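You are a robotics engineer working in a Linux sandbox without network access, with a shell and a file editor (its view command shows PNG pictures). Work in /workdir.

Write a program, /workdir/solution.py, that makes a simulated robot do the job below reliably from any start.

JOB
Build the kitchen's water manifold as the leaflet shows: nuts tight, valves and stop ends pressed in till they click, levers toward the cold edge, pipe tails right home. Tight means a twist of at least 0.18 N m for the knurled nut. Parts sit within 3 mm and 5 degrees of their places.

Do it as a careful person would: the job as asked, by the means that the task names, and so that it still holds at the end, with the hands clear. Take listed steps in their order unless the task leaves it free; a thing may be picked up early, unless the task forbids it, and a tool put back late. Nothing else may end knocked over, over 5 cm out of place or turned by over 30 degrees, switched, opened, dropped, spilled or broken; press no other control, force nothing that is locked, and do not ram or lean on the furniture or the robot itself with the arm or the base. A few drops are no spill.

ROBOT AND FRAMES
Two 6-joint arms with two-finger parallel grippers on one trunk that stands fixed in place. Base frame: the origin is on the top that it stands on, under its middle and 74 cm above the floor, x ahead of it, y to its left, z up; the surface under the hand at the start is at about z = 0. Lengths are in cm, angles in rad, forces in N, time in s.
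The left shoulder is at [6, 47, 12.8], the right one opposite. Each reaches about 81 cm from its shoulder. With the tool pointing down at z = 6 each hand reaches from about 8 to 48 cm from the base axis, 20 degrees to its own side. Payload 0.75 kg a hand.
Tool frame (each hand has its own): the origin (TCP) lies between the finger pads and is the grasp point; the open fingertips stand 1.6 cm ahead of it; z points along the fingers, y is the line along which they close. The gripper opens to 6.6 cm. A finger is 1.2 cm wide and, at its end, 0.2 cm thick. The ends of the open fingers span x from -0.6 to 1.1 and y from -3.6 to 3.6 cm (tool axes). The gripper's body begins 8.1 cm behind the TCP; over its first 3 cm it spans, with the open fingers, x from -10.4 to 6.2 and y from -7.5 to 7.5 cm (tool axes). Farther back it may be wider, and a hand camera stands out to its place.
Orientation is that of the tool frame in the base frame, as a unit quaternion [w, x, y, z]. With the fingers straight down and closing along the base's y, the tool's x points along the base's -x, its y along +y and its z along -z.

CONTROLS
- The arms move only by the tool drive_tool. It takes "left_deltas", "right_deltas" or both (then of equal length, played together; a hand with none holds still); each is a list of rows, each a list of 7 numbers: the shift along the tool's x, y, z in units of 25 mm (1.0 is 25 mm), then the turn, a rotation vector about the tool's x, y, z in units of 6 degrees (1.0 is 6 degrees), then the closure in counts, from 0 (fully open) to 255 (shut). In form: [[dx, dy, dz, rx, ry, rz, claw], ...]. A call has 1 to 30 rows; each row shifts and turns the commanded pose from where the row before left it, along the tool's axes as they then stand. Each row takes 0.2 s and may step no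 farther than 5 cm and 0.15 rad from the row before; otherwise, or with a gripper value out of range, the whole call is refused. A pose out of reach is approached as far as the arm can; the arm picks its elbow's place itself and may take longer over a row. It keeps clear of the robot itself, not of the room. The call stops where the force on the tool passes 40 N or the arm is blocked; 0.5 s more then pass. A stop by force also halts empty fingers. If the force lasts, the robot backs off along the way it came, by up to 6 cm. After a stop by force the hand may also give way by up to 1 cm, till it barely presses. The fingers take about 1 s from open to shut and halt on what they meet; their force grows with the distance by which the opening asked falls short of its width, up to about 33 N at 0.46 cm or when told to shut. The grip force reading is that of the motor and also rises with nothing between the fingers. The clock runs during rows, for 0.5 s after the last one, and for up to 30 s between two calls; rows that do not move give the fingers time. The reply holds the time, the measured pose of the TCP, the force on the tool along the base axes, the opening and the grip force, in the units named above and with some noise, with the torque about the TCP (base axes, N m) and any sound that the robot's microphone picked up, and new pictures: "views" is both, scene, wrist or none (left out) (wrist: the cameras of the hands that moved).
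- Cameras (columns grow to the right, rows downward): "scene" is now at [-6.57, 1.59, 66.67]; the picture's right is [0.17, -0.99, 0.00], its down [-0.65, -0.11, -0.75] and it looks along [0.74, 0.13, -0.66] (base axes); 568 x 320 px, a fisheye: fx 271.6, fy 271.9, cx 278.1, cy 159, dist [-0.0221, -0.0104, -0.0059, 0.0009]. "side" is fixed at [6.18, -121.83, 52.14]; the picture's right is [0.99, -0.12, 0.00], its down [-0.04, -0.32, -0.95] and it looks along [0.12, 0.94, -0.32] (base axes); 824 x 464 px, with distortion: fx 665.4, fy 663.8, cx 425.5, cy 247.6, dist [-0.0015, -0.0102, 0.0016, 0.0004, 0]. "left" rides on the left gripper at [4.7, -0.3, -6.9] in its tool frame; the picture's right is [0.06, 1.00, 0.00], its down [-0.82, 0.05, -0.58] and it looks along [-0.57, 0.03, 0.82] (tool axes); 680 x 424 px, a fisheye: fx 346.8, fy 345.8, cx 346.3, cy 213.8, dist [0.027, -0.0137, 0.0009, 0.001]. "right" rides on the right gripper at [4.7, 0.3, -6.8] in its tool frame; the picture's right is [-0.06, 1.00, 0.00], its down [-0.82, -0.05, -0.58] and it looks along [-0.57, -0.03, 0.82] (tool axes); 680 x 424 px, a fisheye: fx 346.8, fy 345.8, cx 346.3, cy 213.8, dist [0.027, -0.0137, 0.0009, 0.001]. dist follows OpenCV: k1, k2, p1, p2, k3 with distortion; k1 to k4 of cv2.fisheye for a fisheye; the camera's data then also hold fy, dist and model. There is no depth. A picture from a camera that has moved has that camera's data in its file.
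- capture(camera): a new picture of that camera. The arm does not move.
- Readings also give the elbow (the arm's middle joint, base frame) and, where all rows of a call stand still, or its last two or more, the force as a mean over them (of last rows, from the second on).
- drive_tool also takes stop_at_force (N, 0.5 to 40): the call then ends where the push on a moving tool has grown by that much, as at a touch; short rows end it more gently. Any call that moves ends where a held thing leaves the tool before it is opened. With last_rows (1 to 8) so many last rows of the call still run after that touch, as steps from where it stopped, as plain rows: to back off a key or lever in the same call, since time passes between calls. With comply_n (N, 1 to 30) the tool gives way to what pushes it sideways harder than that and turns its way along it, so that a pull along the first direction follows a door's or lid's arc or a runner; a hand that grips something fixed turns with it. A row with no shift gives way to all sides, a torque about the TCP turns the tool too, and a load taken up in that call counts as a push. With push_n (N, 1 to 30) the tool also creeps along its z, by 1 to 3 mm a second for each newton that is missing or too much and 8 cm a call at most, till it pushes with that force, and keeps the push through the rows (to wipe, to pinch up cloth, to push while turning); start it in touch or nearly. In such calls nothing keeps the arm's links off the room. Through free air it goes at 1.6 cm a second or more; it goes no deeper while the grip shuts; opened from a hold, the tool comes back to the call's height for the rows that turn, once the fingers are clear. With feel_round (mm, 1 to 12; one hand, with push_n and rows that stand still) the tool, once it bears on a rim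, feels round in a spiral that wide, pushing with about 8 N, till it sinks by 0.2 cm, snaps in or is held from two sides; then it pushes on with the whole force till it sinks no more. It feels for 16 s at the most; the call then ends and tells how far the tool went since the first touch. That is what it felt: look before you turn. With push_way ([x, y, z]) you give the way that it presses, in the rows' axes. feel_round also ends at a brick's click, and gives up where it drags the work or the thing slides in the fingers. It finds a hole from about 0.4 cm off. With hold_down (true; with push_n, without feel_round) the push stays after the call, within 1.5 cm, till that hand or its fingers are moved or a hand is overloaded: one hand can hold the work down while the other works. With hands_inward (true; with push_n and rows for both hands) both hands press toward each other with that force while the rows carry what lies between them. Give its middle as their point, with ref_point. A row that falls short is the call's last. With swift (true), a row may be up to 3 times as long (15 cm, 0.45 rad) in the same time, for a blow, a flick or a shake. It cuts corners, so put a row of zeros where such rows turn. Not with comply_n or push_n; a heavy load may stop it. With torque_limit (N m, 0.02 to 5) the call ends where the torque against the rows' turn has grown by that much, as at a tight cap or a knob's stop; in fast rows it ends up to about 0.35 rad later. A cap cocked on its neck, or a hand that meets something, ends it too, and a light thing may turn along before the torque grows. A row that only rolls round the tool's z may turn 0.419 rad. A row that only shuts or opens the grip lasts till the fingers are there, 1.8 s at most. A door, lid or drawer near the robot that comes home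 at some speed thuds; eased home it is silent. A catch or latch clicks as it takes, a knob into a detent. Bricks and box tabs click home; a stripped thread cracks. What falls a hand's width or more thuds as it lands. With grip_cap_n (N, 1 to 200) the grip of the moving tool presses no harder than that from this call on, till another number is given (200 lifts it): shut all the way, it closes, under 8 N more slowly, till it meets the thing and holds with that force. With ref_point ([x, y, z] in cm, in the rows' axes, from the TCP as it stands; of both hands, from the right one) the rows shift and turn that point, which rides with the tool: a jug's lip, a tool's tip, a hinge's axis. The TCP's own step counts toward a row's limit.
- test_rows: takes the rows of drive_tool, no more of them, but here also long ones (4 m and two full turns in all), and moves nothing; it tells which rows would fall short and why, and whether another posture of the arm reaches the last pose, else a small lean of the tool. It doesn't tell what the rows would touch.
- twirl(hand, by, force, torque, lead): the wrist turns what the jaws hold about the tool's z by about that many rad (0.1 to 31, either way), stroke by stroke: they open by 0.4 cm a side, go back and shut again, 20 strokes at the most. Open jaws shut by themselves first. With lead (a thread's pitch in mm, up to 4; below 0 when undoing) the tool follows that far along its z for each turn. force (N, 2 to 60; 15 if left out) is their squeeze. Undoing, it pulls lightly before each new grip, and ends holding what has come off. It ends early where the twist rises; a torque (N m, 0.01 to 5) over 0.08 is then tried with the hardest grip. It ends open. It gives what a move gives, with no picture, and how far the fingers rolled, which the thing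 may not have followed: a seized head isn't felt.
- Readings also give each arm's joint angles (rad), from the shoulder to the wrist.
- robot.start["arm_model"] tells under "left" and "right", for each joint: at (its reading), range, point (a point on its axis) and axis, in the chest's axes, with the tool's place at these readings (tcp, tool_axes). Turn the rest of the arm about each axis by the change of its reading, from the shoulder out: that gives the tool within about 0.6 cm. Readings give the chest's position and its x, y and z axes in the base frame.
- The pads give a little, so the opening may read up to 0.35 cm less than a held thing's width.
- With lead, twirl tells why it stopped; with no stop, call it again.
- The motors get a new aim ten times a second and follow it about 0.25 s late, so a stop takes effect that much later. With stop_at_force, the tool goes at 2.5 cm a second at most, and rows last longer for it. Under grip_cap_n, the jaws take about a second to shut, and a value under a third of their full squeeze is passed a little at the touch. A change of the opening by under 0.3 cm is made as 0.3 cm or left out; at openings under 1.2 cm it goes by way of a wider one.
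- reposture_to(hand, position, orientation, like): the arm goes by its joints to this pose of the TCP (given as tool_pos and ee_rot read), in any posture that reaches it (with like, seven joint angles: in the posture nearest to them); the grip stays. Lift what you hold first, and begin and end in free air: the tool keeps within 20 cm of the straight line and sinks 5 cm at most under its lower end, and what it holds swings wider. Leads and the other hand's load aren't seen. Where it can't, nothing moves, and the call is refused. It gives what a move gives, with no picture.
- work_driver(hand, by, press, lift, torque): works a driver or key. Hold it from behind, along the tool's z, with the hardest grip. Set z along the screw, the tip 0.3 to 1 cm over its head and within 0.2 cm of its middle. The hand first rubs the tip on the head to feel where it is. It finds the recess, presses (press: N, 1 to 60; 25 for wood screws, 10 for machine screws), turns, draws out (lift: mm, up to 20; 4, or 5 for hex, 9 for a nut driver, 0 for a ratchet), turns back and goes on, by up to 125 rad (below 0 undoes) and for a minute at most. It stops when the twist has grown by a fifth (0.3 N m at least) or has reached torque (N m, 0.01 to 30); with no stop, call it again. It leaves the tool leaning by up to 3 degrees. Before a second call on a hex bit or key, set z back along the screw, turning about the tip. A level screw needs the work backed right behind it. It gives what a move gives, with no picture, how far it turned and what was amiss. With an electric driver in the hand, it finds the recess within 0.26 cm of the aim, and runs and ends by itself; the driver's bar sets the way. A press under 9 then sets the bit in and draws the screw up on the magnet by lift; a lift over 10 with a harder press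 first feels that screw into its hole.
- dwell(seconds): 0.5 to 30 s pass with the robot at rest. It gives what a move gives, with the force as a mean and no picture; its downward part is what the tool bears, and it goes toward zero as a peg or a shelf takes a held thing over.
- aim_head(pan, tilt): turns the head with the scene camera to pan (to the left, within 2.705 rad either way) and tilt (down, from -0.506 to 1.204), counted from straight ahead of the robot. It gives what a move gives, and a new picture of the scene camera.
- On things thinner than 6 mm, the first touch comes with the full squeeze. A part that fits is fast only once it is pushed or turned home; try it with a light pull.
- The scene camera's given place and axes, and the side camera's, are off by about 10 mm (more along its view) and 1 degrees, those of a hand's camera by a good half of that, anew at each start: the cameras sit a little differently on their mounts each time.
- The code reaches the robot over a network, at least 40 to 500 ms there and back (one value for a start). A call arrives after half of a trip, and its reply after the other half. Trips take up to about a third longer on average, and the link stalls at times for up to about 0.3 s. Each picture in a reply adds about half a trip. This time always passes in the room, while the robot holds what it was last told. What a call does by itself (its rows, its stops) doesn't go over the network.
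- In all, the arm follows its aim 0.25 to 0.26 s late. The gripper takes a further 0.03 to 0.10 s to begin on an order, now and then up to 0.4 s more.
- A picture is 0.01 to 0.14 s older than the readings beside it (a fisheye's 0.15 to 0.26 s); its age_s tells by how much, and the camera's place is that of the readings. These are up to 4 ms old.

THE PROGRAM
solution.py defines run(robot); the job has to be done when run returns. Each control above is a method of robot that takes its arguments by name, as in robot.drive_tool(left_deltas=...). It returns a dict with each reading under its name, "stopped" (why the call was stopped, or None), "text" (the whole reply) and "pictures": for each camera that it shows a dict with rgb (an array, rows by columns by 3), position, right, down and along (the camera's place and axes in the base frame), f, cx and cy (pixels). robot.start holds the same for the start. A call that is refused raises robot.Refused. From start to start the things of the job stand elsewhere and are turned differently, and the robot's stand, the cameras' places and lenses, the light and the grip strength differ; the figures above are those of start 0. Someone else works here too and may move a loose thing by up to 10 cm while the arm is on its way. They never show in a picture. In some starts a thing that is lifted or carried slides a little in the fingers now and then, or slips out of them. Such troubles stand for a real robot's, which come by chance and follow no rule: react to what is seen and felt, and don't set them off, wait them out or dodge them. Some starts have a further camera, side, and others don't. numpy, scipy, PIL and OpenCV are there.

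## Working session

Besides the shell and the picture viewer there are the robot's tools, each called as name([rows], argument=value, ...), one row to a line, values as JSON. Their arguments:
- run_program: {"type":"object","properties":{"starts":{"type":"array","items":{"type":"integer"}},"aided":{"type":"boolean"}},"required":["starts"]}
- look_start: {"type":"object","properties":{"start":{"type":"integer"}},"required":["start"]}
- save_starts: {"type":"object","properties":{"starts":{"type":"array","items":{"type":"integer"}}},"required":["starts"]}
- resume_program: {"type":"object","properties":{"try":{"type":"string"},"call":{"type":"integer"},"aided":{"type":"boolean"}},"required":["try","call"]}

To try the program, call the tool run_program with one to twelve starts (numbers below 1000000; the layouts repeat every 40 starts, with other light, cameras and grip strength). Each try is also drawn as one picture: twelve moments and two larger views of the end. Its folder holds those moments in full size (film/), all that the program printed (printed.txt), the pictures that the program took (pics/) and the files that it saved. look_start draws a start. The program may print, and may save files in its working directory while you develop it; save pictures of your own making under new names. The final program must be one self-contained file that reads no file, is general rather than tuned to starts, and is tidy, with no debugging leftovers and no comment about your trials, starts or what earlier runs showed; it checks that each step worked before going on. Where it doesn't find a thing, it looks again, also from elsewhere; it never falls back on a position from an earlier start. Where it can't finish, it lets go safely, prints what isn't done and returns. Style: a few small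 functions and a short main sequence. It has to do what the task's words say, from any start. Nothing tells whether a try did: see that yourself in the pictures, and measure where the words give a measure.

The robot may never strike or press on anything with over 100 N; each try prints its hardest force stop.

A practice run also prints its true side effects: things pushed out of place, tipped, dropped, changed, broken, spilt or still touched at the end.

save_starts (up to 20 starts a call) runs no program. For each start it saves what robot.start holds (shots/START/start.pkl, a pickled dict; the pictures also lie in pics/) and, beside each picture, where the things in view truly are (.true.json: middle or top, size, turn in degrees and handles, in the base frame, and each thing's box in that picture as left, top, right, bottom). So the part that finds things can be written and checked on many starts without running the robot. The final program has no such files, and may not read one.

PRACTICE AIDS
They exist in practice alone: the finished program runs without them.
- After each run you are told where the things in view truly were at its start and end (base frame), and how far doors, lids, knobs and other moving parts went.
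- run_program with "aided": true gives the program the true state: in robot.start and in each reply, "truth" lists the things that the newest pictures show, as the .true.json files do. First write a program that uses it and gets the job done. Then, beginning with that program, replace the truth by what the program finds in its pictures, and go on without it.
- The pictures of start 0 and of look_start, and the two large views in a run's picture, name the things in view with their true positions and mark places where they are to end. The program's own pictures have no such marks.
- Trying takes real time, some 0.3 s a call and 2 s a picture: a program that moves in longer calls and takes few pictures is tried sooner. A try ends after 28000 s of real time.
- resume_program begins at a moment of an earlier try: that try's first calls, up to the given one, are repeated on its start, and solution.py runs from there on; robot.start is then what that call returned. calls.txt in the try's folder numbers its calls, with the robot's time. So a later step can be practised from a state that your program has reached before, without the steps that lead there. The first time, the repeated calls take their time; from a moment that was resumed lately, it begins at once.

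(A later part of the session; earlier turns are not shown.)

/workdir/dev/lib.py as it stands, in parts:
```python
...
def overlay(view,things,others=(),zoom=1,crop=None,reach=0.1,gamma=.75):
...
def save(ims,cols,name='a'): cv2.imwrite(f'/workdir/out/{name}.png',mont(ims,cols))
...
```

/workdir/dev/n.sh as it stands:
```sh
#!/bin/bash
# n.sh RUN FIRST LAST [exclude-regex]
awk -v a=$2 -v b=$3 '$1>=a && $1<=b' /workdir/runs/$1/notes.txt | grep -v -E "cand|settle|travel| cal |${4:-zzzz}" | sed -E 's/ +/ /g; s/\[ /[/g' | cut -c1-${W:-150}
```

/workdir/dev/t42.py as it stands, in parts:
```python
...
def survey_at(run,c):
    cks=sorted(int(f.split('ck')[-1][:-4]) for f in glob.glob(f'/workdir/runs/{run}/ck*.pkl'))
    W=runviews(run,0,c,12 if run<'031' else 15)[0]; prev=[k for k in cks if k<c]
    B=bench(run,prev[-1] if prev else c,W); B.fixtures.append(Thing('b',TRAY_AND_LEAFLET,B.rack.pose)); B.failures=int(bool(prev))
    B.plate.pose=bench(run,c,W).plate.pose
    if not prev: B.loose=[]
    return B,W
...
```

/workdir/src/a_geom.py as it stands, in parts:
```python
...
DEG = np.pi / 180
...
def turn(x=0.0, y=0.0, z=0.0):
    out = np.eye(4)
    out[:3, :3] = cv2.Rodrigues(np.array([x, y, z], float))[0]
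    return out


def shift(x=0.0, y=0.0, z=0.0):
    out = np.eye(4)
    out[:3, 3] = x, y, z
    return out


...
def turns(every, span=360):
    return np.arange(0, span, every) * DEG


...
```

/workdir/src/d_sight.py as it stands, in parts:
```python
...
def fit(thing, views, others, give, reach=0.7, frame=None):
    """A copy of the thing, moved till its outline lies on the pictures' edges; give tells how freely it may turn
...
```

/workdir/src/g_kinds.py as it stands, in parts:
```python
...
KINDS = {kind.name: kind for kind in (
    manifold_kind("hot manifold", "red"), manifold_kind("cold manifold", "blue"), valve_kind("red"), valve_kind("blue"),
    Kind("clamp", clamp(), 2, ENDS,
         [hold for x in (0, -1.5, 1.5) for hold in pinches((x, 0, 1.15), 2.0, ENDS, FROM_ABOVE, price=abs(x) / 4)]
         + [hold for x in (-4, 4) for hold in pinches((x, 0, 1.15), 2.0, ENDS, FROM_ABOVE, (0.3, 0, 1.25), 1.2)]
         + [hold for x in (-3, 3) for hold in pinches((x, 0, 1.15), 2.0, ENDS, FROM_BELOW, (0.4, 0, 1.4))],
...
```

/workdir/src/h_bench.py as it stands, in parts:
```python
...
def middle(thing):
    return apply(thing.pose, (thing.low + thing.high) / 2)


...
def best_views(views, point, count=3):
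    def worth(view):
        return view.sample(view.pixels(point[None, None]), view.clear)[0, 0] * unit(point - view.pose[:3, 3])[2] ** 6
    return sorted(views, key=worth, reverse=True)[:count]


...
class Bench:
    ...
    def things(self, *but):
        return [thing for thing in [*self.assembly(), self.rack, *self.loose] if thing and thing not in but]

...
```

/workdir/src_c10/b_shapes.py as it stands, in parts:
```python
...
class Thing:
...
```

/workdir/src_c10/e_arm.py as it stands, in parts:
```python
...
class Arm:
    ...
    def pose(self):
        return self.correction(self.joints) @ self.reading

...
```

```bash
cd /workdir && cat src/d_sight.py; cat dev/lib.py; ls runs/031_start182; cat runs/031_start182/printed.txt | tail -30 | cut -c1-250
```

```text
# ---------------------------------------------------------------- sight

def picture_pose(picture):
    u, _, v = np.linalg.svd(np.array([picture["right"], picture["down"], picture["along"]]).T)
    return shift(*picture["position"]) @ turn(*Rotation.from_matrix(u @ v).as_rotvec())


def contrast(inner, outer):
    """Weights of red, green and blue that tell one colour from another beside it, whatever the shade."""
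    a, b = unit(np.array(COLOURS[inner], float)), unit(np.array(COLOURS[outer or "wood"], float))
    if inner == outer:
        return np.zeros(3)
    if inner in ("black", "hole"):
        return -b / 2
    if outer in ("black", "hole"):
        return a / 2
    return unit(a - (a @ b) * b)


class View:
    """A hand camera's picture, with the readings that belong to it."""

    def __init__(self, arm):
        self.arm, self.joints, self.reading, self.opening = arm, arm.joints, arm.reading, arm.opening
        self.picture = arm.reply["pictures"][arm.side]
        self.rgb = self.picture["rgb"].astype(np.float32)
        self.told, self.likenesses = picture_pose(self.picture), {}
        self.place()

    def place(self):
        correction = self.arm.correction(self.joints)
        self.pose, self.tool = correction @ self.told @ self.arm.mount, correction @ self.reading
        self.fingers = Thing("fingers", fingers(self.opening), self.tool)
        self.clear = self.shows(np.indices(self.rgb.shape[:2])[::-1].transpose(1, 2, 0)).astype(np.float32)
        for solid in self.fingers.solids:
            rim = self.pixels(apply(self.tool, solid.outline(apply(inv(self.tool), self.pose[:3, 3]), 0.02)[0]))
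            if len(rim):
                cv2.fillPoly(self.clear, [rim.astype(np.int32)], 0)

    def pixels(self, points):
        p, local = self.picture, (points - self.pose[:3, 3]) @ self.pose[:3, :3]
        radius = norm(local[..., :2], axis=-1, keepdims=True) + 1e-9
        angle = np.arctan2(radius, local[..., 2:])
        bent = angle * np.polyval([*p["dist"][::-1], 1], np.minimum(angle, 1.4) ** 2)
        return local[..., :2] * bent / radius * (p["f"], p["fy"]) + (p["cx"], p["cy"])

    def shows(self, pixels):
        size = np.array(self.rgb.shape[1::-1])
        return ((pixels > 4) & (pixels < size - 5)).all(-1) & (norm(pixels - size / 2, axis=-1) < 0.53 * size[0])

    def sample(self, pixels, image=None):
        return cv2.remap(self.rgb if image is None else image, pixels.astype(np.float32), None, cv2.INTER_LINEAR,
                         borderMode=cv2.BORDER_REPLICATE)

    def cast(self, points, things):
        """For the rays toward these points: the solids that they meet first, and how far away."""
        solids, runs = [None], [np.full(len(points), 1e3)]
        for thing in things:
            eye = apply(inv(thing.pose), self.pose[:3, 3])
            rays = unit(points - self.pose[:3, 3]) @ thing.pose[:3, :3]
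            solids += thing.solids
            runs += [solid.entry(eye, rays) for solid in thing.solids]
        return np.array(solids)[np.argmin(runs, 0)], np.min(runs, 0)


class Edges:
    """The visible outline of a thing in one view, and where the picture has it."""

    def __init__(self, view, thing, others):
        self.view = view
        eye, focal = apply(inv(thing.pose), view.pose[:3, 3]), view.picture["f"]
        sharp = [solid for solid in thing.solids if solid.sharp]
        outlines = [solid.outline(eye, 4 / focal) for solid in sharp]
        owners = np.repeat(sharp, [len(points) for points, _ in outlines])
        points, normals = (np.vstack(column) for column in zip(*outlines))
        depth = norm(points - eye, axis=1)
        aside = normals * depth[:, None] / focal
        scene = [thing, *others] + [view.fingers] * (thing.name != "fingers")
        inner, _ = view.cast(apply(thing.pose, points - 1.5 * aside), scene)
        outer, run = view.cast(apply(thing.pose, points + 2 * aside), scene)
        weights = np.array([contrast(a.colour, b and b.colour) for a, b in zip(owners, outer)]).reshape(-1, 3)
        keep = (inner == owners) & (run > depth - 0.6) & weights.any(1)
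        keep &= view.shows(view.pixels(apply(thing.pose, points)))
        self.points, self.aside, self.weights, self.owners = points[keep], aside[keep], weights[keep], owners[keep]
        self.scale = focal / np.median(depth) if len(depth) else 1

    def seek(self, pose, reach):
        """Looks for the strongest edge within reach (cm) of each point."""
        self.targets = self.view.pixels(apply(pose, self.points))
        self.normals = unit(self.view.pixels(apply(pose, self.points + self.aside)) - self.targets)
        self.width = max(2.0, reach * self.scale)
        self.found = np.zeros(len(self.points), bool)
        if not len(self.points):
            return
        steps = np.arange(-self.width - 2, self.width + 2.01, 0.5)
        lines = self.targets[:, None] + steps[:, None] * self.normals[:, None]
        along = self.normals[:, None, ::-1] * (1, -1)
        profile = np.einsum("nlc,nc->nl", sum(self.view.sample(lines + k * along) for k in (-1, 0, 1)), self.weights)
        slope = cv2.GaussianBlur(np.gradient(profile, axis=1) / -1.5, (9, 1), 1.4)[:, 3:-3]
        peaks = (slope[:, 1:-1] >= slope[:, :-2]) & (slope[:, 1:-1] >= slope[:, 2:])
        best = np.argmax(slope[:, 1:-1] * peaks * (1 - 0.4 * abs(steps[4:-4]) / self.width), 1)
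        before, peak, after = (slope[np.arange(len(best)), best + k] for k in range(3))
        offset = steps[4 + best] + np.clip(0.25 * (before - after) / (before - 2 * peak + after - 1e-9), -0.5, 0.5)
        self.targets = self.targets + offset[:, None] * self.normals
        self.found = (peak > 2) & (peak >= before) & (peak >= after)

    def misses(self, pose):
        return ((self.view.pixels(apply(pose, self.points)) - self.targets) * self.normals).sum(1)[self.found]


def fit(thing, views, others, give, reach=0.7, frame=None):
    """A copy of the thing, moved till its outline lies on the pictures' edges; give tells how freely it may turn
    about and shift along the frame's axes, or its own. Its support is the share of the outline that was found."""
    def misses(six):
        return np.concatenate([edge.misses(frame @ step(six) @ local) for edge in edges])

    frame = thing.pose if frame is None else frame
    fitted, local, six = thing.at(thing.pose), inv(frame) @ thing.pose, np.zeros(6)
    for share in (1, 0.7, 0.4, 0.2, 0.1, 0.1):
        edges = [Edges(view, fitted, others) for view in views]
        for edge in edges:
            edge.seek(fitted.pose, share * reach)
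        slack = np.concatenate([np.full(edge.found.sum(), max(0.6, edge.width / 4)) for edge in edges])
        for _ in range(4):
            six, fitted.certainty = improve(misses, six, np.array(give), slack)
        fitted.pose = frame @ step(six) @ local
    fitted.seen = sum(len(edge.points) for edge in edges)
    fitted.support = (abs(misses(six)) < 2 * slack).sum() / (fitted.seen + 5)
    return fitted


def best_fit(thing, view, others, give, frame, poses=(), enough=0):
    """The better of a wide and a narrow fit. Where its support is not enough, the thing is also sought at the poses."""
    def attempt(pose, reach=0.7):
        return fit(thing.at(pose), [view], others, give, reach, frame)

    near = max((attempt(thing.pose, reach) for reach in (0.7, 0.25)), key=lambda seen: seen.support)
    far = max(map(attempt, poses), key=lambda seen: seen.support) if near.support < enough else near
    return far if far.support > near.support + 0.08 and far.seen > near.seen / 2 else near


def lever_turn(part, view, others):
    """The turn about its axis that brings a valve's lever to where the view surely shows it; else no turn."""
    if LEVER[0] not in part.solids or abs(unit(part.pose[:3, 3] - view.pose[:3, 3]) @ part.pose[:3, 0]) > 0.7:
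        return np.eye(4)
    body, offers = Thing("body", part.solids[:-len(LEVER)], part.pose), [(0.3, 0)]
    for angle in np.arange(-45, 46, 9) * DEG:
        seen = fit(Thing("lever", LEVER, part.pose @ turn(z=angle)), [view], [body, *others],
                   (0.001, 0.001, 0.15, 0.02, 0.02, 0.02), 0.35)
        angle = gap(part.pose, seen.pose)[2]
        offers.append((seen.support - 0.15 * abs(angle), angle))
    note("  lever", max(offers)[0], max(offers)[1] / DEG)
    return turn(z=max(offers)[1])


def likeness(view, colour):
    """A picture that is 1 where the view has this colour, and 0 where it has not."""
    if colour not in view.likenesses:
        red, green, blue = np.log(cv2.GaussianBlur(view.rgb, (0, 0), 0.7) + 15).transpose(2, 0, 1)
        warm, cool = red - green, blue - green
        around = cv2.medianBlur(np.uint8(np.clip(128 + 200 * (cool - warm), 0, 255)), 61) / 200 - 0.64
        bright = cv2.medianBlur(np.uint8(40 * red), 61) / 40
        tests = {"red": [warm - 0.5, 2 * (cool + 0.35)], "blue": [cool - warm - 0.6],
                 "copper": [warm - 0.42, -0.25 - cool], "brass": [-0.7 - cool, 0.6 - warm],
                 "white": [np.maximum(1.5 * (cool - warm - around - 0.1), 3 * (blue - np.log(260))),
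                           0.35 - abs(cool - warm), green - bright + 0.5],
                 "black": [bright - 0.45 - red, 0.4 - abs(cool - warm)],
                 "hole": [np.maximum(bright - 0.35 - green, warm - 0.42)]}[colour]
        view.likenesses[colour] = np.clip(0.5 + np.min(tests, 0) / 0.25, 0, 1).astype(np.float32)
    return view.likenesses[colour]


def filling(views, colour, points):
    """How well each point of a grid has the colour in the views that show it, steep views counting most."""
    total, seen = 0, 0.01
    for view in views:
        pixels = view.pixels(points)
        weight = view.sample(pixels, view.clear) * unit(points - view.pose[:3, 3])[..., 2] ** 6
        total, seen = total + weight * view.sample(pixels, likeness(view, colour)), seen + weight
    return (total / seen).astype(np.float32)


def search(thing, marks, views, area, yaws, count):
    """Likely poses of a thing that may be shifted within the area and turned by any of the yaws.
    Each mark is a colour and a height at which the thing is cut and compared with the views."""
    cell = 0.25
    half = int((max(norm(apply(thing.pose, s.corners)[:, :2], axis=1).max() for s in thing.solids) + 1) / cell)
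    own = np.stack(np.meshgrid(*[np.arange(-half, half + 1) * cell] * 2), -1)
    floor = np.stack(np.meshgrid(*(np.arange(low - half * cell, high + half * cell, cell) for low, high in area)), -1)
    scores = 0
    for colour, height in marks:
        inside = (thing.distance(np.insert(own, 2, height, -1), colour) < 0).astype(np.float32)
        rim = cv2.dilate(inside, cv2.getStructuringElement(cv2.MORPH_ELLIPSE, (9, 9))) - inside
        pattern, filled = inside / inside.sum() - rim / rim.sum(), filling(views, colour, np.insert(floor, 2, height, -1))
        turned = (cv2.warpAffine(pattern, cv2.getRotationMatrix2D((half, half), -yaw / DEG, 1), pattern.shape) for yaw in yaws)
        scores = scores + np.array([cv2.matchTemplate(filled, one, cv2.TM_CCORR) for one in turned]) / len(marks)
    best, found = scores.max(0), []
    while len(found) < count and best.max() > 0.15:
        row, column = np.unravel_index(best.argmax(), best.shape)
        yaw = yaws[scores[:, row, column].argmax()]
        found.append((best.max(), shift(*floor[row + half, column + half]) @ turn(z=yaw) @ thing.pose))
        cv2.circle(best, (int(column), int(row)), 7, 0, -1)
    return found


import glob, pickle, sys, json
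sys.path.insert(0,'/workdir/dev')
for _f in sorted(glob.glob('/workdir/src/[a-x]_*.py')): exec(compile(open(_f).read(),_f,'exec'))
from mont import mont, load
np.set_printoptions(precision=2, suppress=True, linewidth=200)
class Fake:
    def __init__(s,start): s.start=start
def loadrun(d):
    d=glob.glob(f'/workdir/runs/{d}*')[0] if not d.startswith('/') else d
    log=pickle.load(open(d+'/log.pkl','rb'))
    files={c:sorted(glob.glob(d+f'/pics/*_{c}.png'),key=lambda f:int(f.split('/')[-1].split('_')[0])) for c in ('left','right','scene','side')}
    for n,kw,r in log:
        for c,p in r['pictures'].items(): p['file']=files[c].pop(0)
    return log
def mkview(arm,r):
    p=r['pictures'][arm.side]
    if 'rgb' not in p: p['rgb']=cv2.imread(p['file'])[:,:,::-1]
    arm.take(r); return View(arm)
def overlay(view,things,others=(),zoom=1,crop=None,reach=0.1,gamma=.75):
    im=(255*(view.rgb[:,:,::-1]/255)**gamma).astype(np.uint8); im=cv2.resize(im,None,fx=zoom,fy=zoom,interpolation=cv2.INTER_CUBIC); P=[]
    for t in things:
        e=Edges(view,t,[o for o in list(things)+list(others) if o is not t]); e.seek(t.pose,reach); uv=view.pixels(apply(t.pose,e.points)); P.append(uv)
        m=np.full(len(uv),9.); m[e.found]=e.misses(t.pose)
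        for u,k in zip(uv,m): cv2.circle(im,(int((u[0]+.5)*zoom),int((u[1]+.5)*zoom)),1 if zoom>1.5 else 0,(0,255,0) if abs(k)<1.2 else (255,0,255),-1)
    if crop:
        c=(view.pixels(np.mean([apply(t.pose,np.vstack([s.corners for s in t.solids])).mean(0) for t in things],0))*zoom)
        im=cv2.getRectSubPix(im,crop,(float(c[0]),float(c[1])))
    return im
def save(ims,cols,name='a'): cv2.imwrite(f'/workdir/out/{name}.png',mont(ims,cols))
def note(*a): print(*a)
def runviews(d,first=0,last=10**9,n=None):
    log=loadrun(d); st=log[0][2]; arms={s:Arm(Fake(st),s) for s in ('left','right')}
    cal=pickle.load(open(glob.glob(f'/workdir/runs/{d}*')[0]+'/cal.pkl','rb'))
    for s,a in arms.items(): a.offsets,a.mount=cal[s]
    V=[]
    todo=[(i,s,r) for i,(m,kw,r) in enumerate(log) for s in r['pictures'] if s in arms and first<i<=last and m!='capture']
    for i,s,r in todo[-(n or 0):]: v=mkview(arms[s],r); v.call=i; V.append(v)
    return V,cal,log
def ortho(v,pose,xr,yr,res=.02,gamma=.7,grid=1):
    X=np.stack(np.meshgrid(np.arange(xr[0],xr[1],res),np.arange(yr[1],yr[0],-res),[0.]),-1)[:,:,0]
    o=cv2.remap(v.rgb,v.pixels(apply(pose,X)).astype(np.float32),None,cv2.INTER_CUBIC); o=(255*np.clip(o/255,0,1)**gamma).astype(np.uint8)[:,:,::-1].copy()
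    for x in np.arange(np.ceil(xr[0]),xr[1],grid):
        u=int((x-xr[0])/res); cv2.putText(o,'%g'%x,(u-4,12),0,.35,(0,255,0))
        for y in np.arange(np.ceil(yr[0]),yr[1],grid): cv2.circle(o,(u,int((yr[1]-y)/res)),1,(0,255,0),-1)
    for y in np.arange(np.ceil(yr[0]),yr[1],grid): cv2.putText(o,'%g'%y,(0,int((yr[1]-y)/res)+3),0,.35,(0,255,0))
    return o
U=np.array([DEG]*3+[1]*3)
cal.pkl
calls.txt
ck118.pkl
ck168.pkl
ck196.pkl
ck233.pkl
ck368.pkl
ck411.pkl
ck419.pkl
ck462.pkl
ck507.pkl
ck550.pkl
ck558.pkl
ck601.pkl
ck641.pkl
ck66.pkl
ck684.pkl
ck715.pkl
ck724.pkl
ck774.pkl
film
film.png
log.pkl
notes.txt
pics
printed.txt
solution.py
Trying again: no nut is to be had
Trying again: the fingers missed the nut
Trying again: the nut slipped out of the fingers
Trying again: the fingers missed the nut
Trying again: no nut is to be had
Trying again: no nut is to be had
Trying again: the nut has slid in the fingers
Trying again: the left arm does not reach its place
Trying again: no nut is to be had
Not fitted: nut, red valve, red valve, red valve, blue valve, blue valve, blue valve, stop end, stop end, pipe, pipe, pipe, pipe, pipe, pipe
calls 778 cpu 534
```

```bash
cd /workdir && ls runs/031_start182/film runs/031_start182/pics | head -30; grep -E "cand nut|SURVEY" runs/031_start182/notes.txt | cut -c1-130; W=140 dev/n.sh 031_start182 411 560 "cand" | head -70
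```

```text
runs/031_start182/film:
00_0s.png
01_49s.png
02_106s.png
03_189s.png
04_328s.png
05_510s.png
06_710s.png
07_930s.png
08_1177s.png
09_1464s.png
10_1812s.png
11_2230s.png

runs/031_start182/pics:
000_left.json
000_left.png
000_right.json
000_right.png
000_scene.json
000_scene.png
000_side.json
000_side.png
006_left.json
006_left.png
008_left.json
008_left.png
010_left.json
010_left.png
012_left.json
66    cand nut 0.87 68 [47.49 32.44  0.83] 1.0
66    cand nut 0.7 69 [47.49 32.42  1.32] -1.0
66    cand nut 0.64 64 [47.74 32.36  1.25] 0.02
66    cand nut 0.59 80 [ 30.72 -27.4    4.1 ] -1.0
66 SURVEY missing {'nut': 1}
411    cand nut 0.62 70 [ 30.35 -27.93   5.19] 1.0
411    cand nut 0.61 80 [ 30.73 -27.39   4.06] -1.0
411    cand nut 0.55 75 [23.04 10.45  5.12] -1.0
411    cand nut 0.5 49 [ 23.82 -33.27   5.19] -0.03
411 SURVEY missing {}
462    cand nut 0.6 65 [42.7  19.86  1.08] 1.0
462    cand nut 0.53 57 [42.67 20.27  1.44] 0.01
462    cand nut 0.51 69 [42.73 19.85  1.55] -1.0
462 SURVEY missing {}
550    cand nut 0.77 94 [ 24.39 -32.73   3.91] -1.0
550    cand nut 0.67 95 [ 24.29 -32.87   4.  ] 1.0
550    cand nut 0.58 54 [ 23.86 -33.04   5.03] -0.0
550    cand nut 0.57 79 [ 30.52 -27.7    4.61] -1.0
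550 SURVEY missing {}
601 SURVEY missing {'nut': 1}
641    cand nut 0.56 86 [23.09 10.47  5.09] -1.0
641 SURVEY missing {'nut': 1}
684    cand nut 0.61 85 [23.08 10.45  5.01] -1.0
684    cand nut 0.6 81 [ 30.13 -27.77   4.94] -1.0
684    cand nut 0.59 89 [ 23.94 -32.93   4.71] -1.0
684 SURVEY missing {}
774    cand nut 0.53 78 [14.9  -9.88  1.58] -1.0
774    cand nut 0.52 68 [ 14.99 -10.25   1.25] 0.02
774    cand nut 0.51 78 [ 23.94 -33.28   4.89] -1.0
774 SURVEY missing {'nut': 1}
411 SURVEY missing {}
411 checkpoint 5 t=1025 cpu=159
411 plan nut 2.92 right lean 28.33 [22. 0. 22.] True
414 spot nut 0.57 23 [1.08 -0.36 133.64 -0.14 0.48 -0.02]
418 gripped 0.0 [-0.62 0.08 -0.38 -0. 0.05 0.12] [-0.63 0.08 -0.27 -0.02 0.11 0.19]
419 MISHAP the fingers missed the nut
419 checkpoint 5 t=1081 cpu=166
462 SURVEY missing {}
462 checkpoint 5 t=1188 cpu=205
462 plan nut 3.66 left lean 54.99 [32. 0. 22.] True
465 spot nut 0.67 43 [2.38 0.12 -1.02 0.02 0. 0.01]
473 gripped 2.42 [-0.42 -0.32 0.15 -0.05 0. 0.01] [-0.34 -0.24 0.16 -0.06 -0.03 0.13]
476 held 0.48 64 [0. -1.03 -0.42 -0.07 -0.03 0.47]
480 offered 0.48 41 [-0.1 0.15 -0.14 -0.02 -0.12 0.49]
482 REFUSED it found no way there; nothing moved
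484 REFUSED it found no way there; nothing moved
488 gripped 2.37 [-0.1 -0.05 -0.16 0.1 0.04 0.07] [-0.57 0.04 -0.03 0.18 0.2 0.12]
493 plan nut 0.05 right lean 1.48 [37.61 -0.97 4.34] False
496 held 0.44 70 [0. 0.02 0.08 -0.05 -0. -0.45]
496 locate plate 0.82 469 [-0.27 0.14 -0.14 0.27 -0.05 0.1 ] [0.25 -0.05]
498 held 0.39 70 [0.01 0.11 -0. 0.02 -0.01 -0.03]
498 locate plate 0.81 486 [-0.19 -0.01 -0.12 -0.03 0.01 -0.02] [-0.03 0.01]
506 lower 0.0 [-0.18 0.33 -0.05 -0.1 -0.13 1.03] [7. 9.8 2.5] 
507 MISHAP the nut slipped out of the fingers
507 checkpoint 5 t=1315 cpu=217
550 SURVEY missing {}
550 checkpoint 5 t=1432 cpu=271
550 plan nut 3.83 right lean 43.88 [22. 0. 22.] True
553 spot nut 0.58 26 [-0.08 0.06 -56.12 -0.02 0.58 0. ]
557 gripped 0.0 [0.72 -0.04 0.02 0.09 -0.03 0.16] [-0.09 0.16 0.18 0.08 0.18 0.11]
558 MISHAP the fingers missed the nut
558 checkpoint 5 t=1488 cpu=279
```

View /workdir/runs/031_start182/film.png

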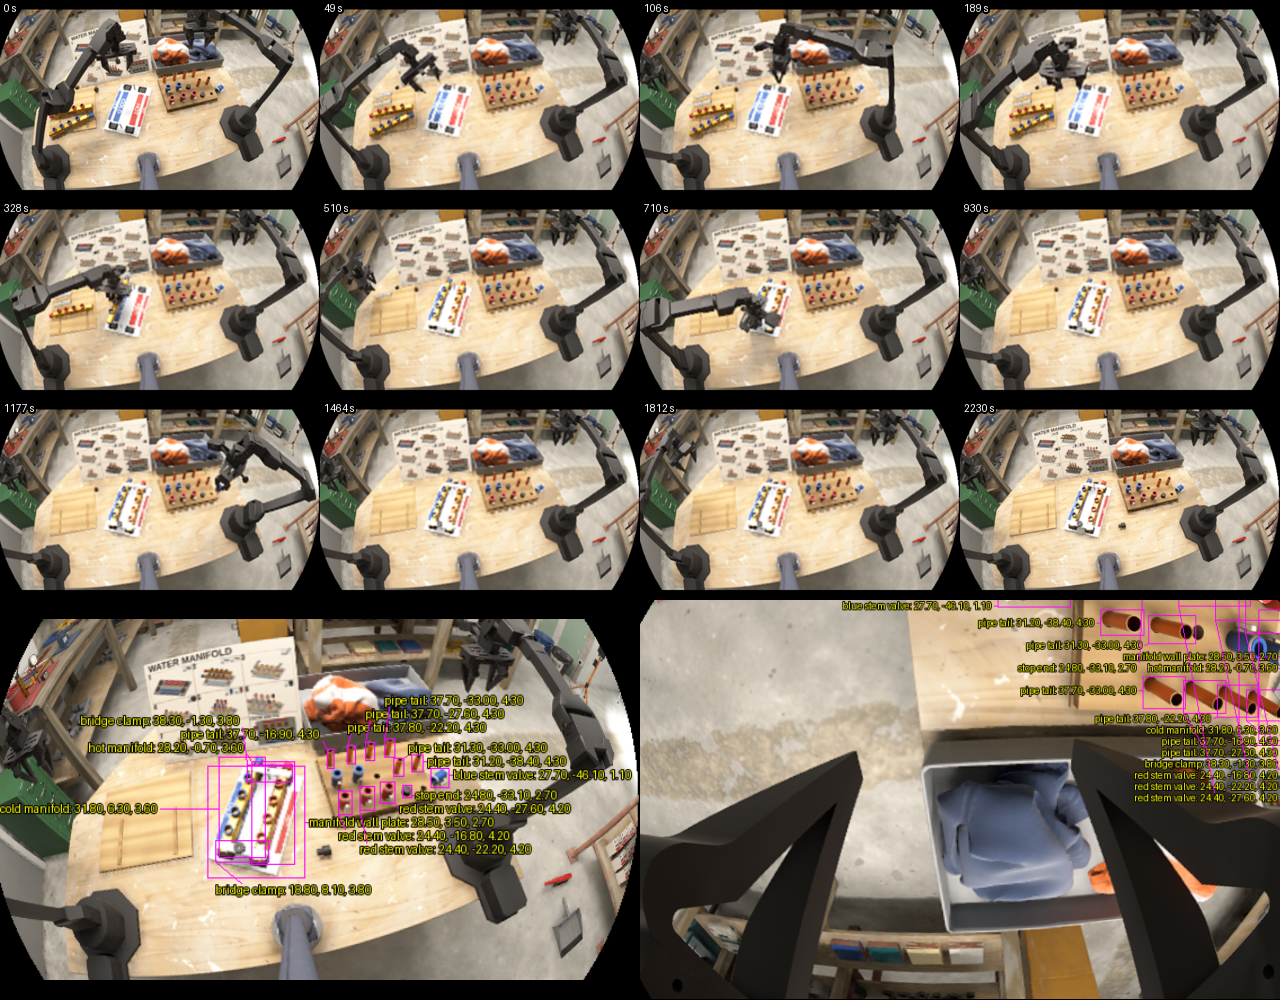

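```bash
cd /workdir && cat dev/t21.py dev/t43.py dev/t23.py; export OMP_NUM_THREADS=1; timeout 200 python3 dev/t21.py 031_start182 66 42.7 19.9 1 15 30 66 6
```

```text
from t10 import *
# t21.py RUN ck x y z n first last : crops round a point from the best views
run,ck=sys.argv[1],int(sys.argv[2]); p=np.array(list(map(float,sys.argv[3:6]))); n=int(sys.argv[6]); a,b=int(sys.argv[7]),int(sys.argv[8])
V,cal,log=runviews(run,a-1,b)
ims=[]
for v in best_views(V,p,n):
    c=v.pixels(p); s=v.picture['f']/norm(p-v.pose[:3,3]); w=int(float(sys.argv[9])*s) if len(sys.argv)>9 else int(16*s)
    im=cv2.getRectSubPix(v.rgb[:,:,::-1].astype(np.uint8),(w,w),(float(c[0]),float(c[1]))); im=cv2.resize(im,(400,400),interpolation=cv2.INTER_CUBIC)
    cv2.putText(im,str(v.call),(5,20),0,.6,(0,255,0),2); ims.append(im)
save(ims,min(n,3))
from t42 import *
run,c=sys.argv[1],int(sys.argv[2]); name=sys.argv[3]; B,W=survey_at(run,c); B.loose=[]
kind=KINDS[name]; relief=Relief(B.obstacles())
for rest,marks,yaws in kind.rests:
    shape=Thing(kind.name,kind.solids,rest); found=search(shape,marks,W,AREA,yaws,80); print('rest',len(found))
    n=0
    for s,p in found:
        g=shape.at(p)
        if B.may_rest(g,relief):
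            f=fit(g, best_views(W, middle(g)), B.things(), (0.06, 0.06, 0.3, 1, 1, 0.4), frame=shift(*middle(g)))
            print('  %.2f'%s,middle(g).round(1),'%.2f'%f.support,f.seen,middle(f).round(1)); n+=1
            if n>=int(sys.argv[4]): break
from t10 import *
# t23.py RUN ck call... : held part overlay (ck holds the arm's hold), fit from the ck's hold
run,ck=sys.argv[1],int(sys.argv[2]); V,cal,log=runviews(run,min(map(int,sys.argv[3:]))-1,max(map(int,sys.argv[3:])))
d=pickle.load(open(f'/workdir/runs/{run}/ck{ck}.pkl','rb')); B=bench(run,ck,V); ims=[]
for c in map(int,sys.argv[3:]):
    v=[v for v in V if v.call==c][0]; a=d['arms'][v.arm.side=='right']; part=B.loose[a['held']]
    part.pose=v.tool@inv(a['hold']); pad=v.tool@shift(*PAD)
    for k in (-5,0,5):
        s=fit(part.at(pad@turn(y=k*DEG)@inv(pad)@part.pose),[v],B.things(part),(0.01,0.04,0.02,0.3,0.05,0.3),frame=pad)
        print(c,k,round(s.support,2),s.seen,gap(pad,s.pose@inv(part.pose)@pad)/U)
        ims.append(overlay(v,[s],B.things(part),zoom=3,crop=(420,420)))
save(ims,3)
```

View /workdir/out/a.png

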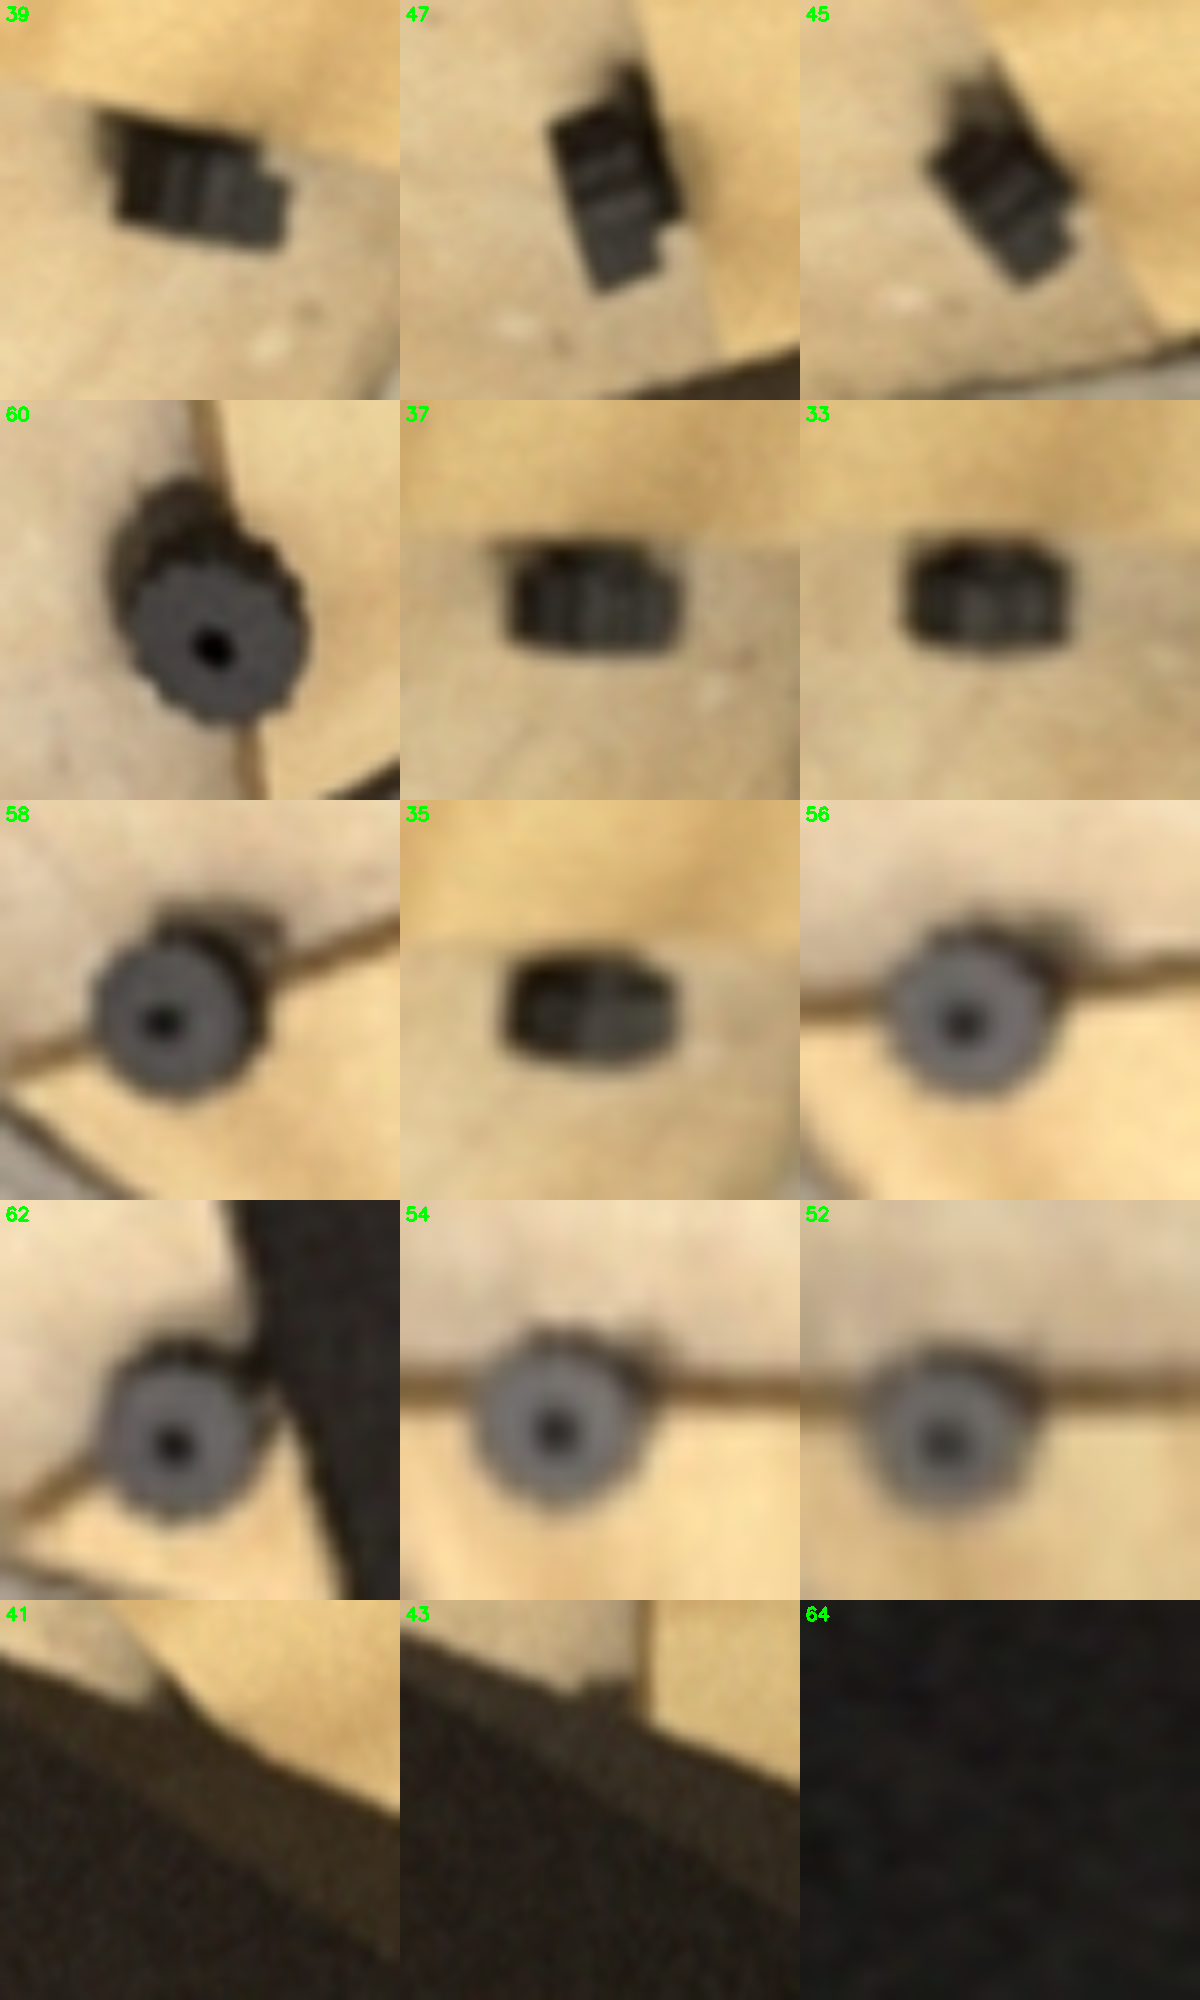

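```bash
cd /workdir && cat dev/t42.py dev/t10.py; export OMP_NUM_THREADS=1; timeout 300 python3 dev/t43.py 031_start182 66 nut 6
```

```text
from t10 import *
import lib,re,os
# t42.py [-v] RUN[:call] ... : re-run surveys offline
verbose='-v' in sys.argv
def survey_at(run,c):
    cks=sorted(int(f.split('ck')[-1][:-4]) for f in glob.glob(f'/workdir/runs/{run}/ck*.pkl'))
    W=runviews(run,0,c,12 if run<'031' else 15)[0]; prev=[k for k in cks if k<c]
    B=bench(run,prev[-1] if prev else c,W); B.fixtures.append(Thing('b',TRAY_AND_LEAFLET,B.rack.pose)); B.failures=int(bool(prev))
    B.plate.pose=bench(run,c,W).plate.pose
    if not prev: B.loose=[]
    return B,W
def truth(run):
    s=int(run.split('start')[1])%40; T={}
    for f in glob.glob(f'/workdir/shots/{s}/pics/*.true.json'):
        d=json.load(open(f))
        for t in (d['things'] if isinstance(d,dict) else d): T[(t['name'],tuple(t['centre']))]=t
    return list(T.values())
if __name__=='__main__':
  lib.note=lambda *a:(print(*a) if verbose else None)
  for arg in [a for a in sys.argv[1:] if a[0]!='-']:
    run,_,only=arg.partition(':')
    calls=[(int(l.split()[0]),l.split('missing')[1].strip()) for l in open(f'/workdir/runs/{run}/notes.txt') if 'SURVEY' in l]
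    for k,(c,was) in enumerate(calls):
        if only and only!='f' and c!=int(only) or only=='f' and k or k>2 and not only: continue
        B,W=survey_at(run,c); t0=time.process_time(); B.recognise(W)
        odd=[(t.name,middle(t).round(1).tolist(),round(t.support,2),round(t.pose[2,2],1)) for t in B.loose if t.support<.7 or not upright(t) and t.name!='blue valve']
        if not k:
            for t in truth(run):
                if t['name']=='bridge clamp':
                    m=min([x for x in B.loose if x.name=='clamp'],key=lambda x:norm(middle(x)-t['centre']),default=None)
                    if m is None or norm(middle(m)-t['centre'])>1.3 or upright(m)!=(t['tilt']<90): odd.append(('CLAMP WRONG',t['centre'],t['tilt']))
        print(run,c,'%.0fs'%(time.process_time()-t0),'was',was,'now',{n:B.missing(n) for n in KINDS if B.missing(n)},odd,flush=True)
from lib import *
import lib,time
rng=np.random.default_rng(0)
def bench(run,ck,V):
    d=pickle.load(open(f'/workdir/runs/{run}/ck{ck}.pkl','rb'))
    B=Bench([V[0].arm,V[-1].arm]); B.plate=Thing('plate',plate(),d['plate']); B.rack=Thing('rack',rack(),d['rack'])
    B.loose=[Thing(n,KINDS[n].solids,p) for n,p in d['loose']]; B.fitted={SEATS[k]:Thing(n,KINDS[n].solids,p) for k,(n,p) in d['fitted'].items()}
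    return B
def test(B,v):
    p=apply(v.tool,(0,0,9)); 
    for part in sorted(B.loose,key=lambda t:norm(middle(t)-p))[:(5 if v.arm.side=='right' else 1)]:
        give=(0.02, 0.02, 0.2, 0.6, 0.6, 0.12); O=B.things(part)
        t0=time.time(); f=fit(part,[v],O,give); a=agreement(f,v,O); dt=time.time()-t0
        bad=[]
        for k in range(25):
            d=rng.uniform(.8,5); an=rng.uniform(0,6.28)
            g=fit(part.at(shift(d*np.cos(an),d*np.sin(an))@part.pose@turn(z=rng.normal()*.3)),[v],O,give)
            if norm(g.pose[:3,3]-f.pose[:3,3])>.25: bad.append((g.support,agreement(g,v,O),norm(g.pose[:3,3]-f.pose[:3,3])))
        bad=np.array(bad); k=np.argsort(-bad[:,0]*bad[:,1])[:3]
        print(v.call,part.name,'%.2f %.2f %.2fs'%(f.support,a,dt),'bad',bad[k].round(2).tolist())
if __name__=='__main__':
    V,cal,log=runviews('020_start6',0); print([v.call for v in V if v.call>60])
    for ck in 60,91,117,146,172:
        test(bench('020_start6',ck,V),[v for v in V if v.call>ck][0])
    V,cal,log=runviews('022',0)
    test(bench('022_start6',308,V),[v for v in V if v.call+172==313][0])
rest 63
  0.79 [47.5 32.5  1.2] 0.75 68 [47.5 32.4  0.8]
  0.62 [42.8 20.2  1.2] 0.46 64 [42.6 19.9  1.1]
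  0.39 [ 51.5 -54.5   1.2] 0.45 53 [ 51.3 -54.3   1.6]
  0.34 [ 49.  -50.2   1.2] 0.25 60 [ 49.  -50.    1.1]
  0.32 [ 47.  -59.5   1.2] 0.33 46 [ 47.1 -58.9   1.2]
  0.30 [ 43.  -55.    1.2] 0.21 51 [ 43.1 -55.1   1.1]
rest 63
  0.76 [47.8 32.2  1.2] 0.70 69 [47.5 32.4  1.3]
  0.64 [43.  20.   1.2] 0.37 65 [42.7 19.7  1.4]
  0.42 [38.8  2.   1.2] 0.06 11 [38.9  1.6  1.2]
  0.40 [ 52.  -54.2   1.2] 0.19 52 [ 52.3 -54.4   1.1]
  0.34 [ 47.5 -59.5   1.2] 0.30 45 [ 47.4 -58.9   1.4]
  0.34 [ 49.5 -50.2   1.2] 0.25 60 [ 49.5 -49.9   1.2]
rest 74
  0.76 [47.5 32.5  1.5] 0.62 64 [47.7 32.4  1. ]
  0.66 [42.8 20.5  1.5] 0.45 55 [42.7 20.2  1.2]
  0.47 [15.1  3.   1.5] 0.37 25 [15.4  2.3  1.7]
  0.45 [20.4 13.7  1.5] 0.39 18 [20.3 13.4  1.7]
  0.45 [19.4 10.5  1.5] 0.29 16 [19.6 10.9  1.5]
  0.42 [ 47.  -59.3   1.5] 0.37 44 [ 46.7 -59.3   1.6]
```

```bash
cd /workdir && cat > dev/t50.py <<'EOF'
from t42 import *
run,c=sys.argv[1],int(sys.argv[2]); p=np.array(list(map(float,sys.argv[3:6]))); B,W=survey_at(run,c); B.loose=[]
V=best_views(W,p); k=KINDS['nut']; res=[]
for yaw in turns(20):
  for z in 1.25,1.5:
    g=Thing('nut',k.solids,shift(p[0],p[1],z)@turn(z=yaw)@turn(y=np.pi/2)@shift(z=-1.05))
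    f=fit(g,V,B.things(),(0.06,0.06,0.3,1,1,0.4),0.7,shift(*middle(g))); res.append((f.support,yaw/DEG,f))
res.sort(key=lambda r:-r[0]); ims=[]
for s,y,f in res[:6]: print('%.2f %.0f'%(s,y),middle(f),f.pose[:3,2],f.seen)
for s,y,f in res[:1]:
    for v in V+[v for v in W if v.call in (60,58,37)]: ims.append(overlay(v,[f],B.things(),zoom=6,crop=(400,400)))
save(ims,3)
EOF
export OMP_NUM_THREADS=1; timeout 300 python3 dev/t50.py 031_start182 66 42.7 20.1 1.3
```

```text
0.53 280 [42.58 20.17  1.19] [ 0.19 -0.98  0.  ] 63
0.51 300 [42.56 20.16  1.18] [ 0.33 -0.94  0.02] 63
0.51 300 [42.53 20.2   1.26] [ 0.33 -0.95  0.03] 63
0.51 220 [42.71 20.18  1.16] [-0.35 -0.94  0.03] 56
0.51 100 [42.55 19.81  1.32] [-0.01  1.   -0.01] 62
0.50 120 [42.68 19.77  1.24] [-0.23  0.97 -0.02] 63
```

View /workdir/out/a.png

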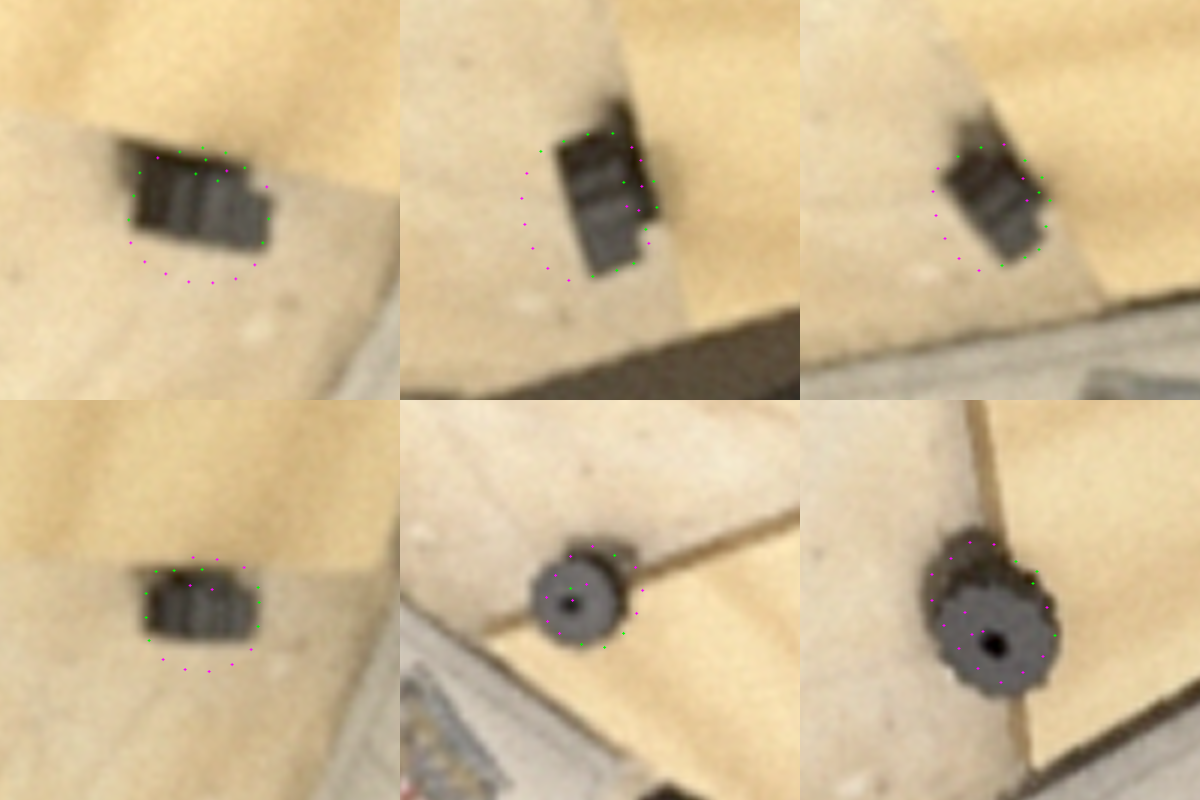

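```bash
cd /workdir && for s in 168 179 194; do echo == $s; grep -E "RESULT (nut|clamp)|MISHAP|^[0-9]+ plan nut|stroke|twists" runs/031_start$s/notes.txt | sed -E 's/ +/ /g; s/\[ /[/g' | cut -c1-120 | head -42; done
```

```text
== 168
170 RESULT clamp -10.8 0 0.84 56 [0.01 -0.13 0.04 -0.1 -0.01 0.03]
203 RESULT clamp 10.8 0 0.78 53 [-0.03 -0.12 0.05 -0.08 -0.03 -0.12]
203 plan nut 0.03 left lean 0.55 [26.1 18.91 4.39] False
242 stroke [-0.01 0.06 -0.3 ] 0.03 2.31 False 5.59
252 stroke [0.02 0.04 -0.01] 0.0 2.31 False 5.58
260 stroke [0.01 0.05 -0.11] 0.02 2.31 False 5.58
268 stroke [-0.01 0.03 -0.25] 0.02 2.31 False 5.58
284 stroke [0.09 0.04 -0.01] -0.01 2.31 False 5.6
292 stroke [0.17 0.08 -0.06] -0.18 2.31 True 4.74
302 stroke [0.02 0.11 -0.06] -0.26 2.31 True 0.29
306 twists [0. 0. 0.04 0.27 0.38 0.42] 2.31
311 RESULT nut -10.8 0 0.68 51 [0.06 0.21 -0.13 0.02 -0.07 0.21]
311 plan nut 0.06 left lean 0.56 [26.52 -2.66 4.56] False
323 MISHAP the fingers missed the nut
366 plan nut 0.03 left lean 0.56 [26.52 -2.66 4.56] False
416 stroke [-0.21 0.16 0.01] 0.08 2.38 False 5.59
424 stroke [-0.35 0.2 0. ] 0.06 2.42 False 5.59
454 stroke [-0.25 0.09 -0.28] 0.01 2.42 False 5.6
467 stroke [-0.21 0. -0.17] 0.04 2.38 False 5.59
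488 stroke [-0.23 -0.01 -0.2 ] 0.07 2.31 False 5.6
510 stroke [-0.21 0.12 -0.13] -0.29 2.31 True 4.44
518 stroke [-0.27 -0.11 0.15] -0.21 2.31 True 0.03
526 twists [0. 0. 0.11 0.26 0.28 0.3 0.31 0.34 0.35 0.35] 2.31
531 RESULT nut 10.8 0 0.68 48 [-0.01 0.3 0.09 0.01 -0.05 0.23]
== 179
194 RESULT clamp 10.8 0 0.9 55 [-0. 0.1 0.12 -0.13 0.01 -0.22]
222 RESULT clamp -10.8 0 0.88 51 [0.03 -0.03 0.19 0.13 -0.02 -0.22]
222 plan nut 0.18 left lean 5.57 [39.95 0.18 4.56] False
231 MISHAP the fingers missed the nut
274 plan nut 0.19 left lean 5.57 [39.95 0.18 4.56] False
329 stroke [-0.3 0.38 -0.25] 0.09 2.32 False 5.59
356 stroke [-0.11 0.27 -0.01] 0.05 2.32 False 5.6
364 stroke [-0.14 0.28 0.18] 0.04 2.32 False 5.6
386 MISHAP the left arm does not get to its place
430 plan nut 0.74 left lean 3.76 [39.89 0.24 4.51] False
480 stroke [-0.11 0.26 -0.06] 0.09 2.31 False 5.59
488 stroke [-0.17 0.32 0.15] 0.07 2.31 False 5.6
501 stroke [-0.11 0.26 -0.28] -0.25 2.33 True 4.68
528 stroke [-0.07 -0.14 0.1 ] -0.22 2.25 True 0.18
538 twists [0. 0. 0.11 0.26 0.25 0.28 0.31 0.3 0.33 0.32 0.37 0.34] 2.24
543 RESULT nut 10.8 0 0.61 44 [0.32 -0.09 0.1 -0.09 -0.16 0.51]
543 plan nut 0.01 left lean 0.02 [19.12 6.45 4.53] False
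596 stroke [-0.15 0.07 0.03] 0.02 2.31 False 5.6
604 stroke [-0.16 0.02 0.06] 0.06 2.31 False 5.59
617 stroke [-0.12 0.05 0.05] 0.08 2.31 False 5.6
625 stroke [-0.14 0.1 0.11] 0.01 2.31 False 5.6
643 stroke [-0.09 0.03 -0.08] -0.03 2.32 False 5.6
651 stroke [-0.08 0.04 -0.06] -0.13 2.33 True 4.38
659 stroke [-0.13 -0.05 0.05] -0.19 2.32 True 0.07
669 twists [0. 0. 0.23 0.28 0.35 0.24 0.32 0.32 0.28 0.33 0.39 0.35] 2.32
674 RESULT nut -10.8 0 0.65 47 [0.25 0.2 -0.01 -0.15 -0.11 0.38]
== 194
76 MISHAP the cold manifold has slid in the fingers
230 RESULT clamp 10.8 0 0.9 55 [-0.03 -0.07 -0.19 -0.06 0. 0. ]
256 RESULT clamp -10.8 0 0.84 50 [0.01 0.02 -0.27 0.06 -0.02 -0.15]
256 plan nut 1.09 left lean 5.79 [42.11 -0.81 4.44] False
329 stroke [-0.15 0.4 -0.4 ] -0.02 2.24 True 0.95
345 stroke [-0.08 0.58 -0.31] 0.02 2.3 True 3.91
365 stroke [-0.08 0.55 -0.42] 0.03 2.3 True 3.93
407 stroke [0.07 0.37 -0.33] 0.06 2.3 False 5.59
444 stroke [0.02 0.4 0.08] 0.01 2.34 False 5.6
468 stroke [-0.14 0.44 -0.27] -0.11 2.3 True 3.91
477 stroke [0. 0.42 -0.25] 0.05 2.3 False 5.6
499 MISHAP the left arm does not get to its place
503 plan nut 0.56 left lean 7.68 [42.11 -0.67 4.35] False
521 MISHAP the nut has slid in the fingers
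525 plan nut 1.57 left lean 31.6 [42.03 0.13 4.22] False
529 MISHAP the nut has slid in the fingers
533 plan nut 9.0 left lean True True False
539 plan nut 5.9 left lean 78.83 [22. 0. 22.] True
542 MISHAP the nut is not where it was
586 MISHAP the nut is out of reach
626 MISHAP the nut is out of reach
667 MISHAP the nut is out of reach
708 MISHAP the nut is out of reach
749 MISHAP the nut is out of reach
```

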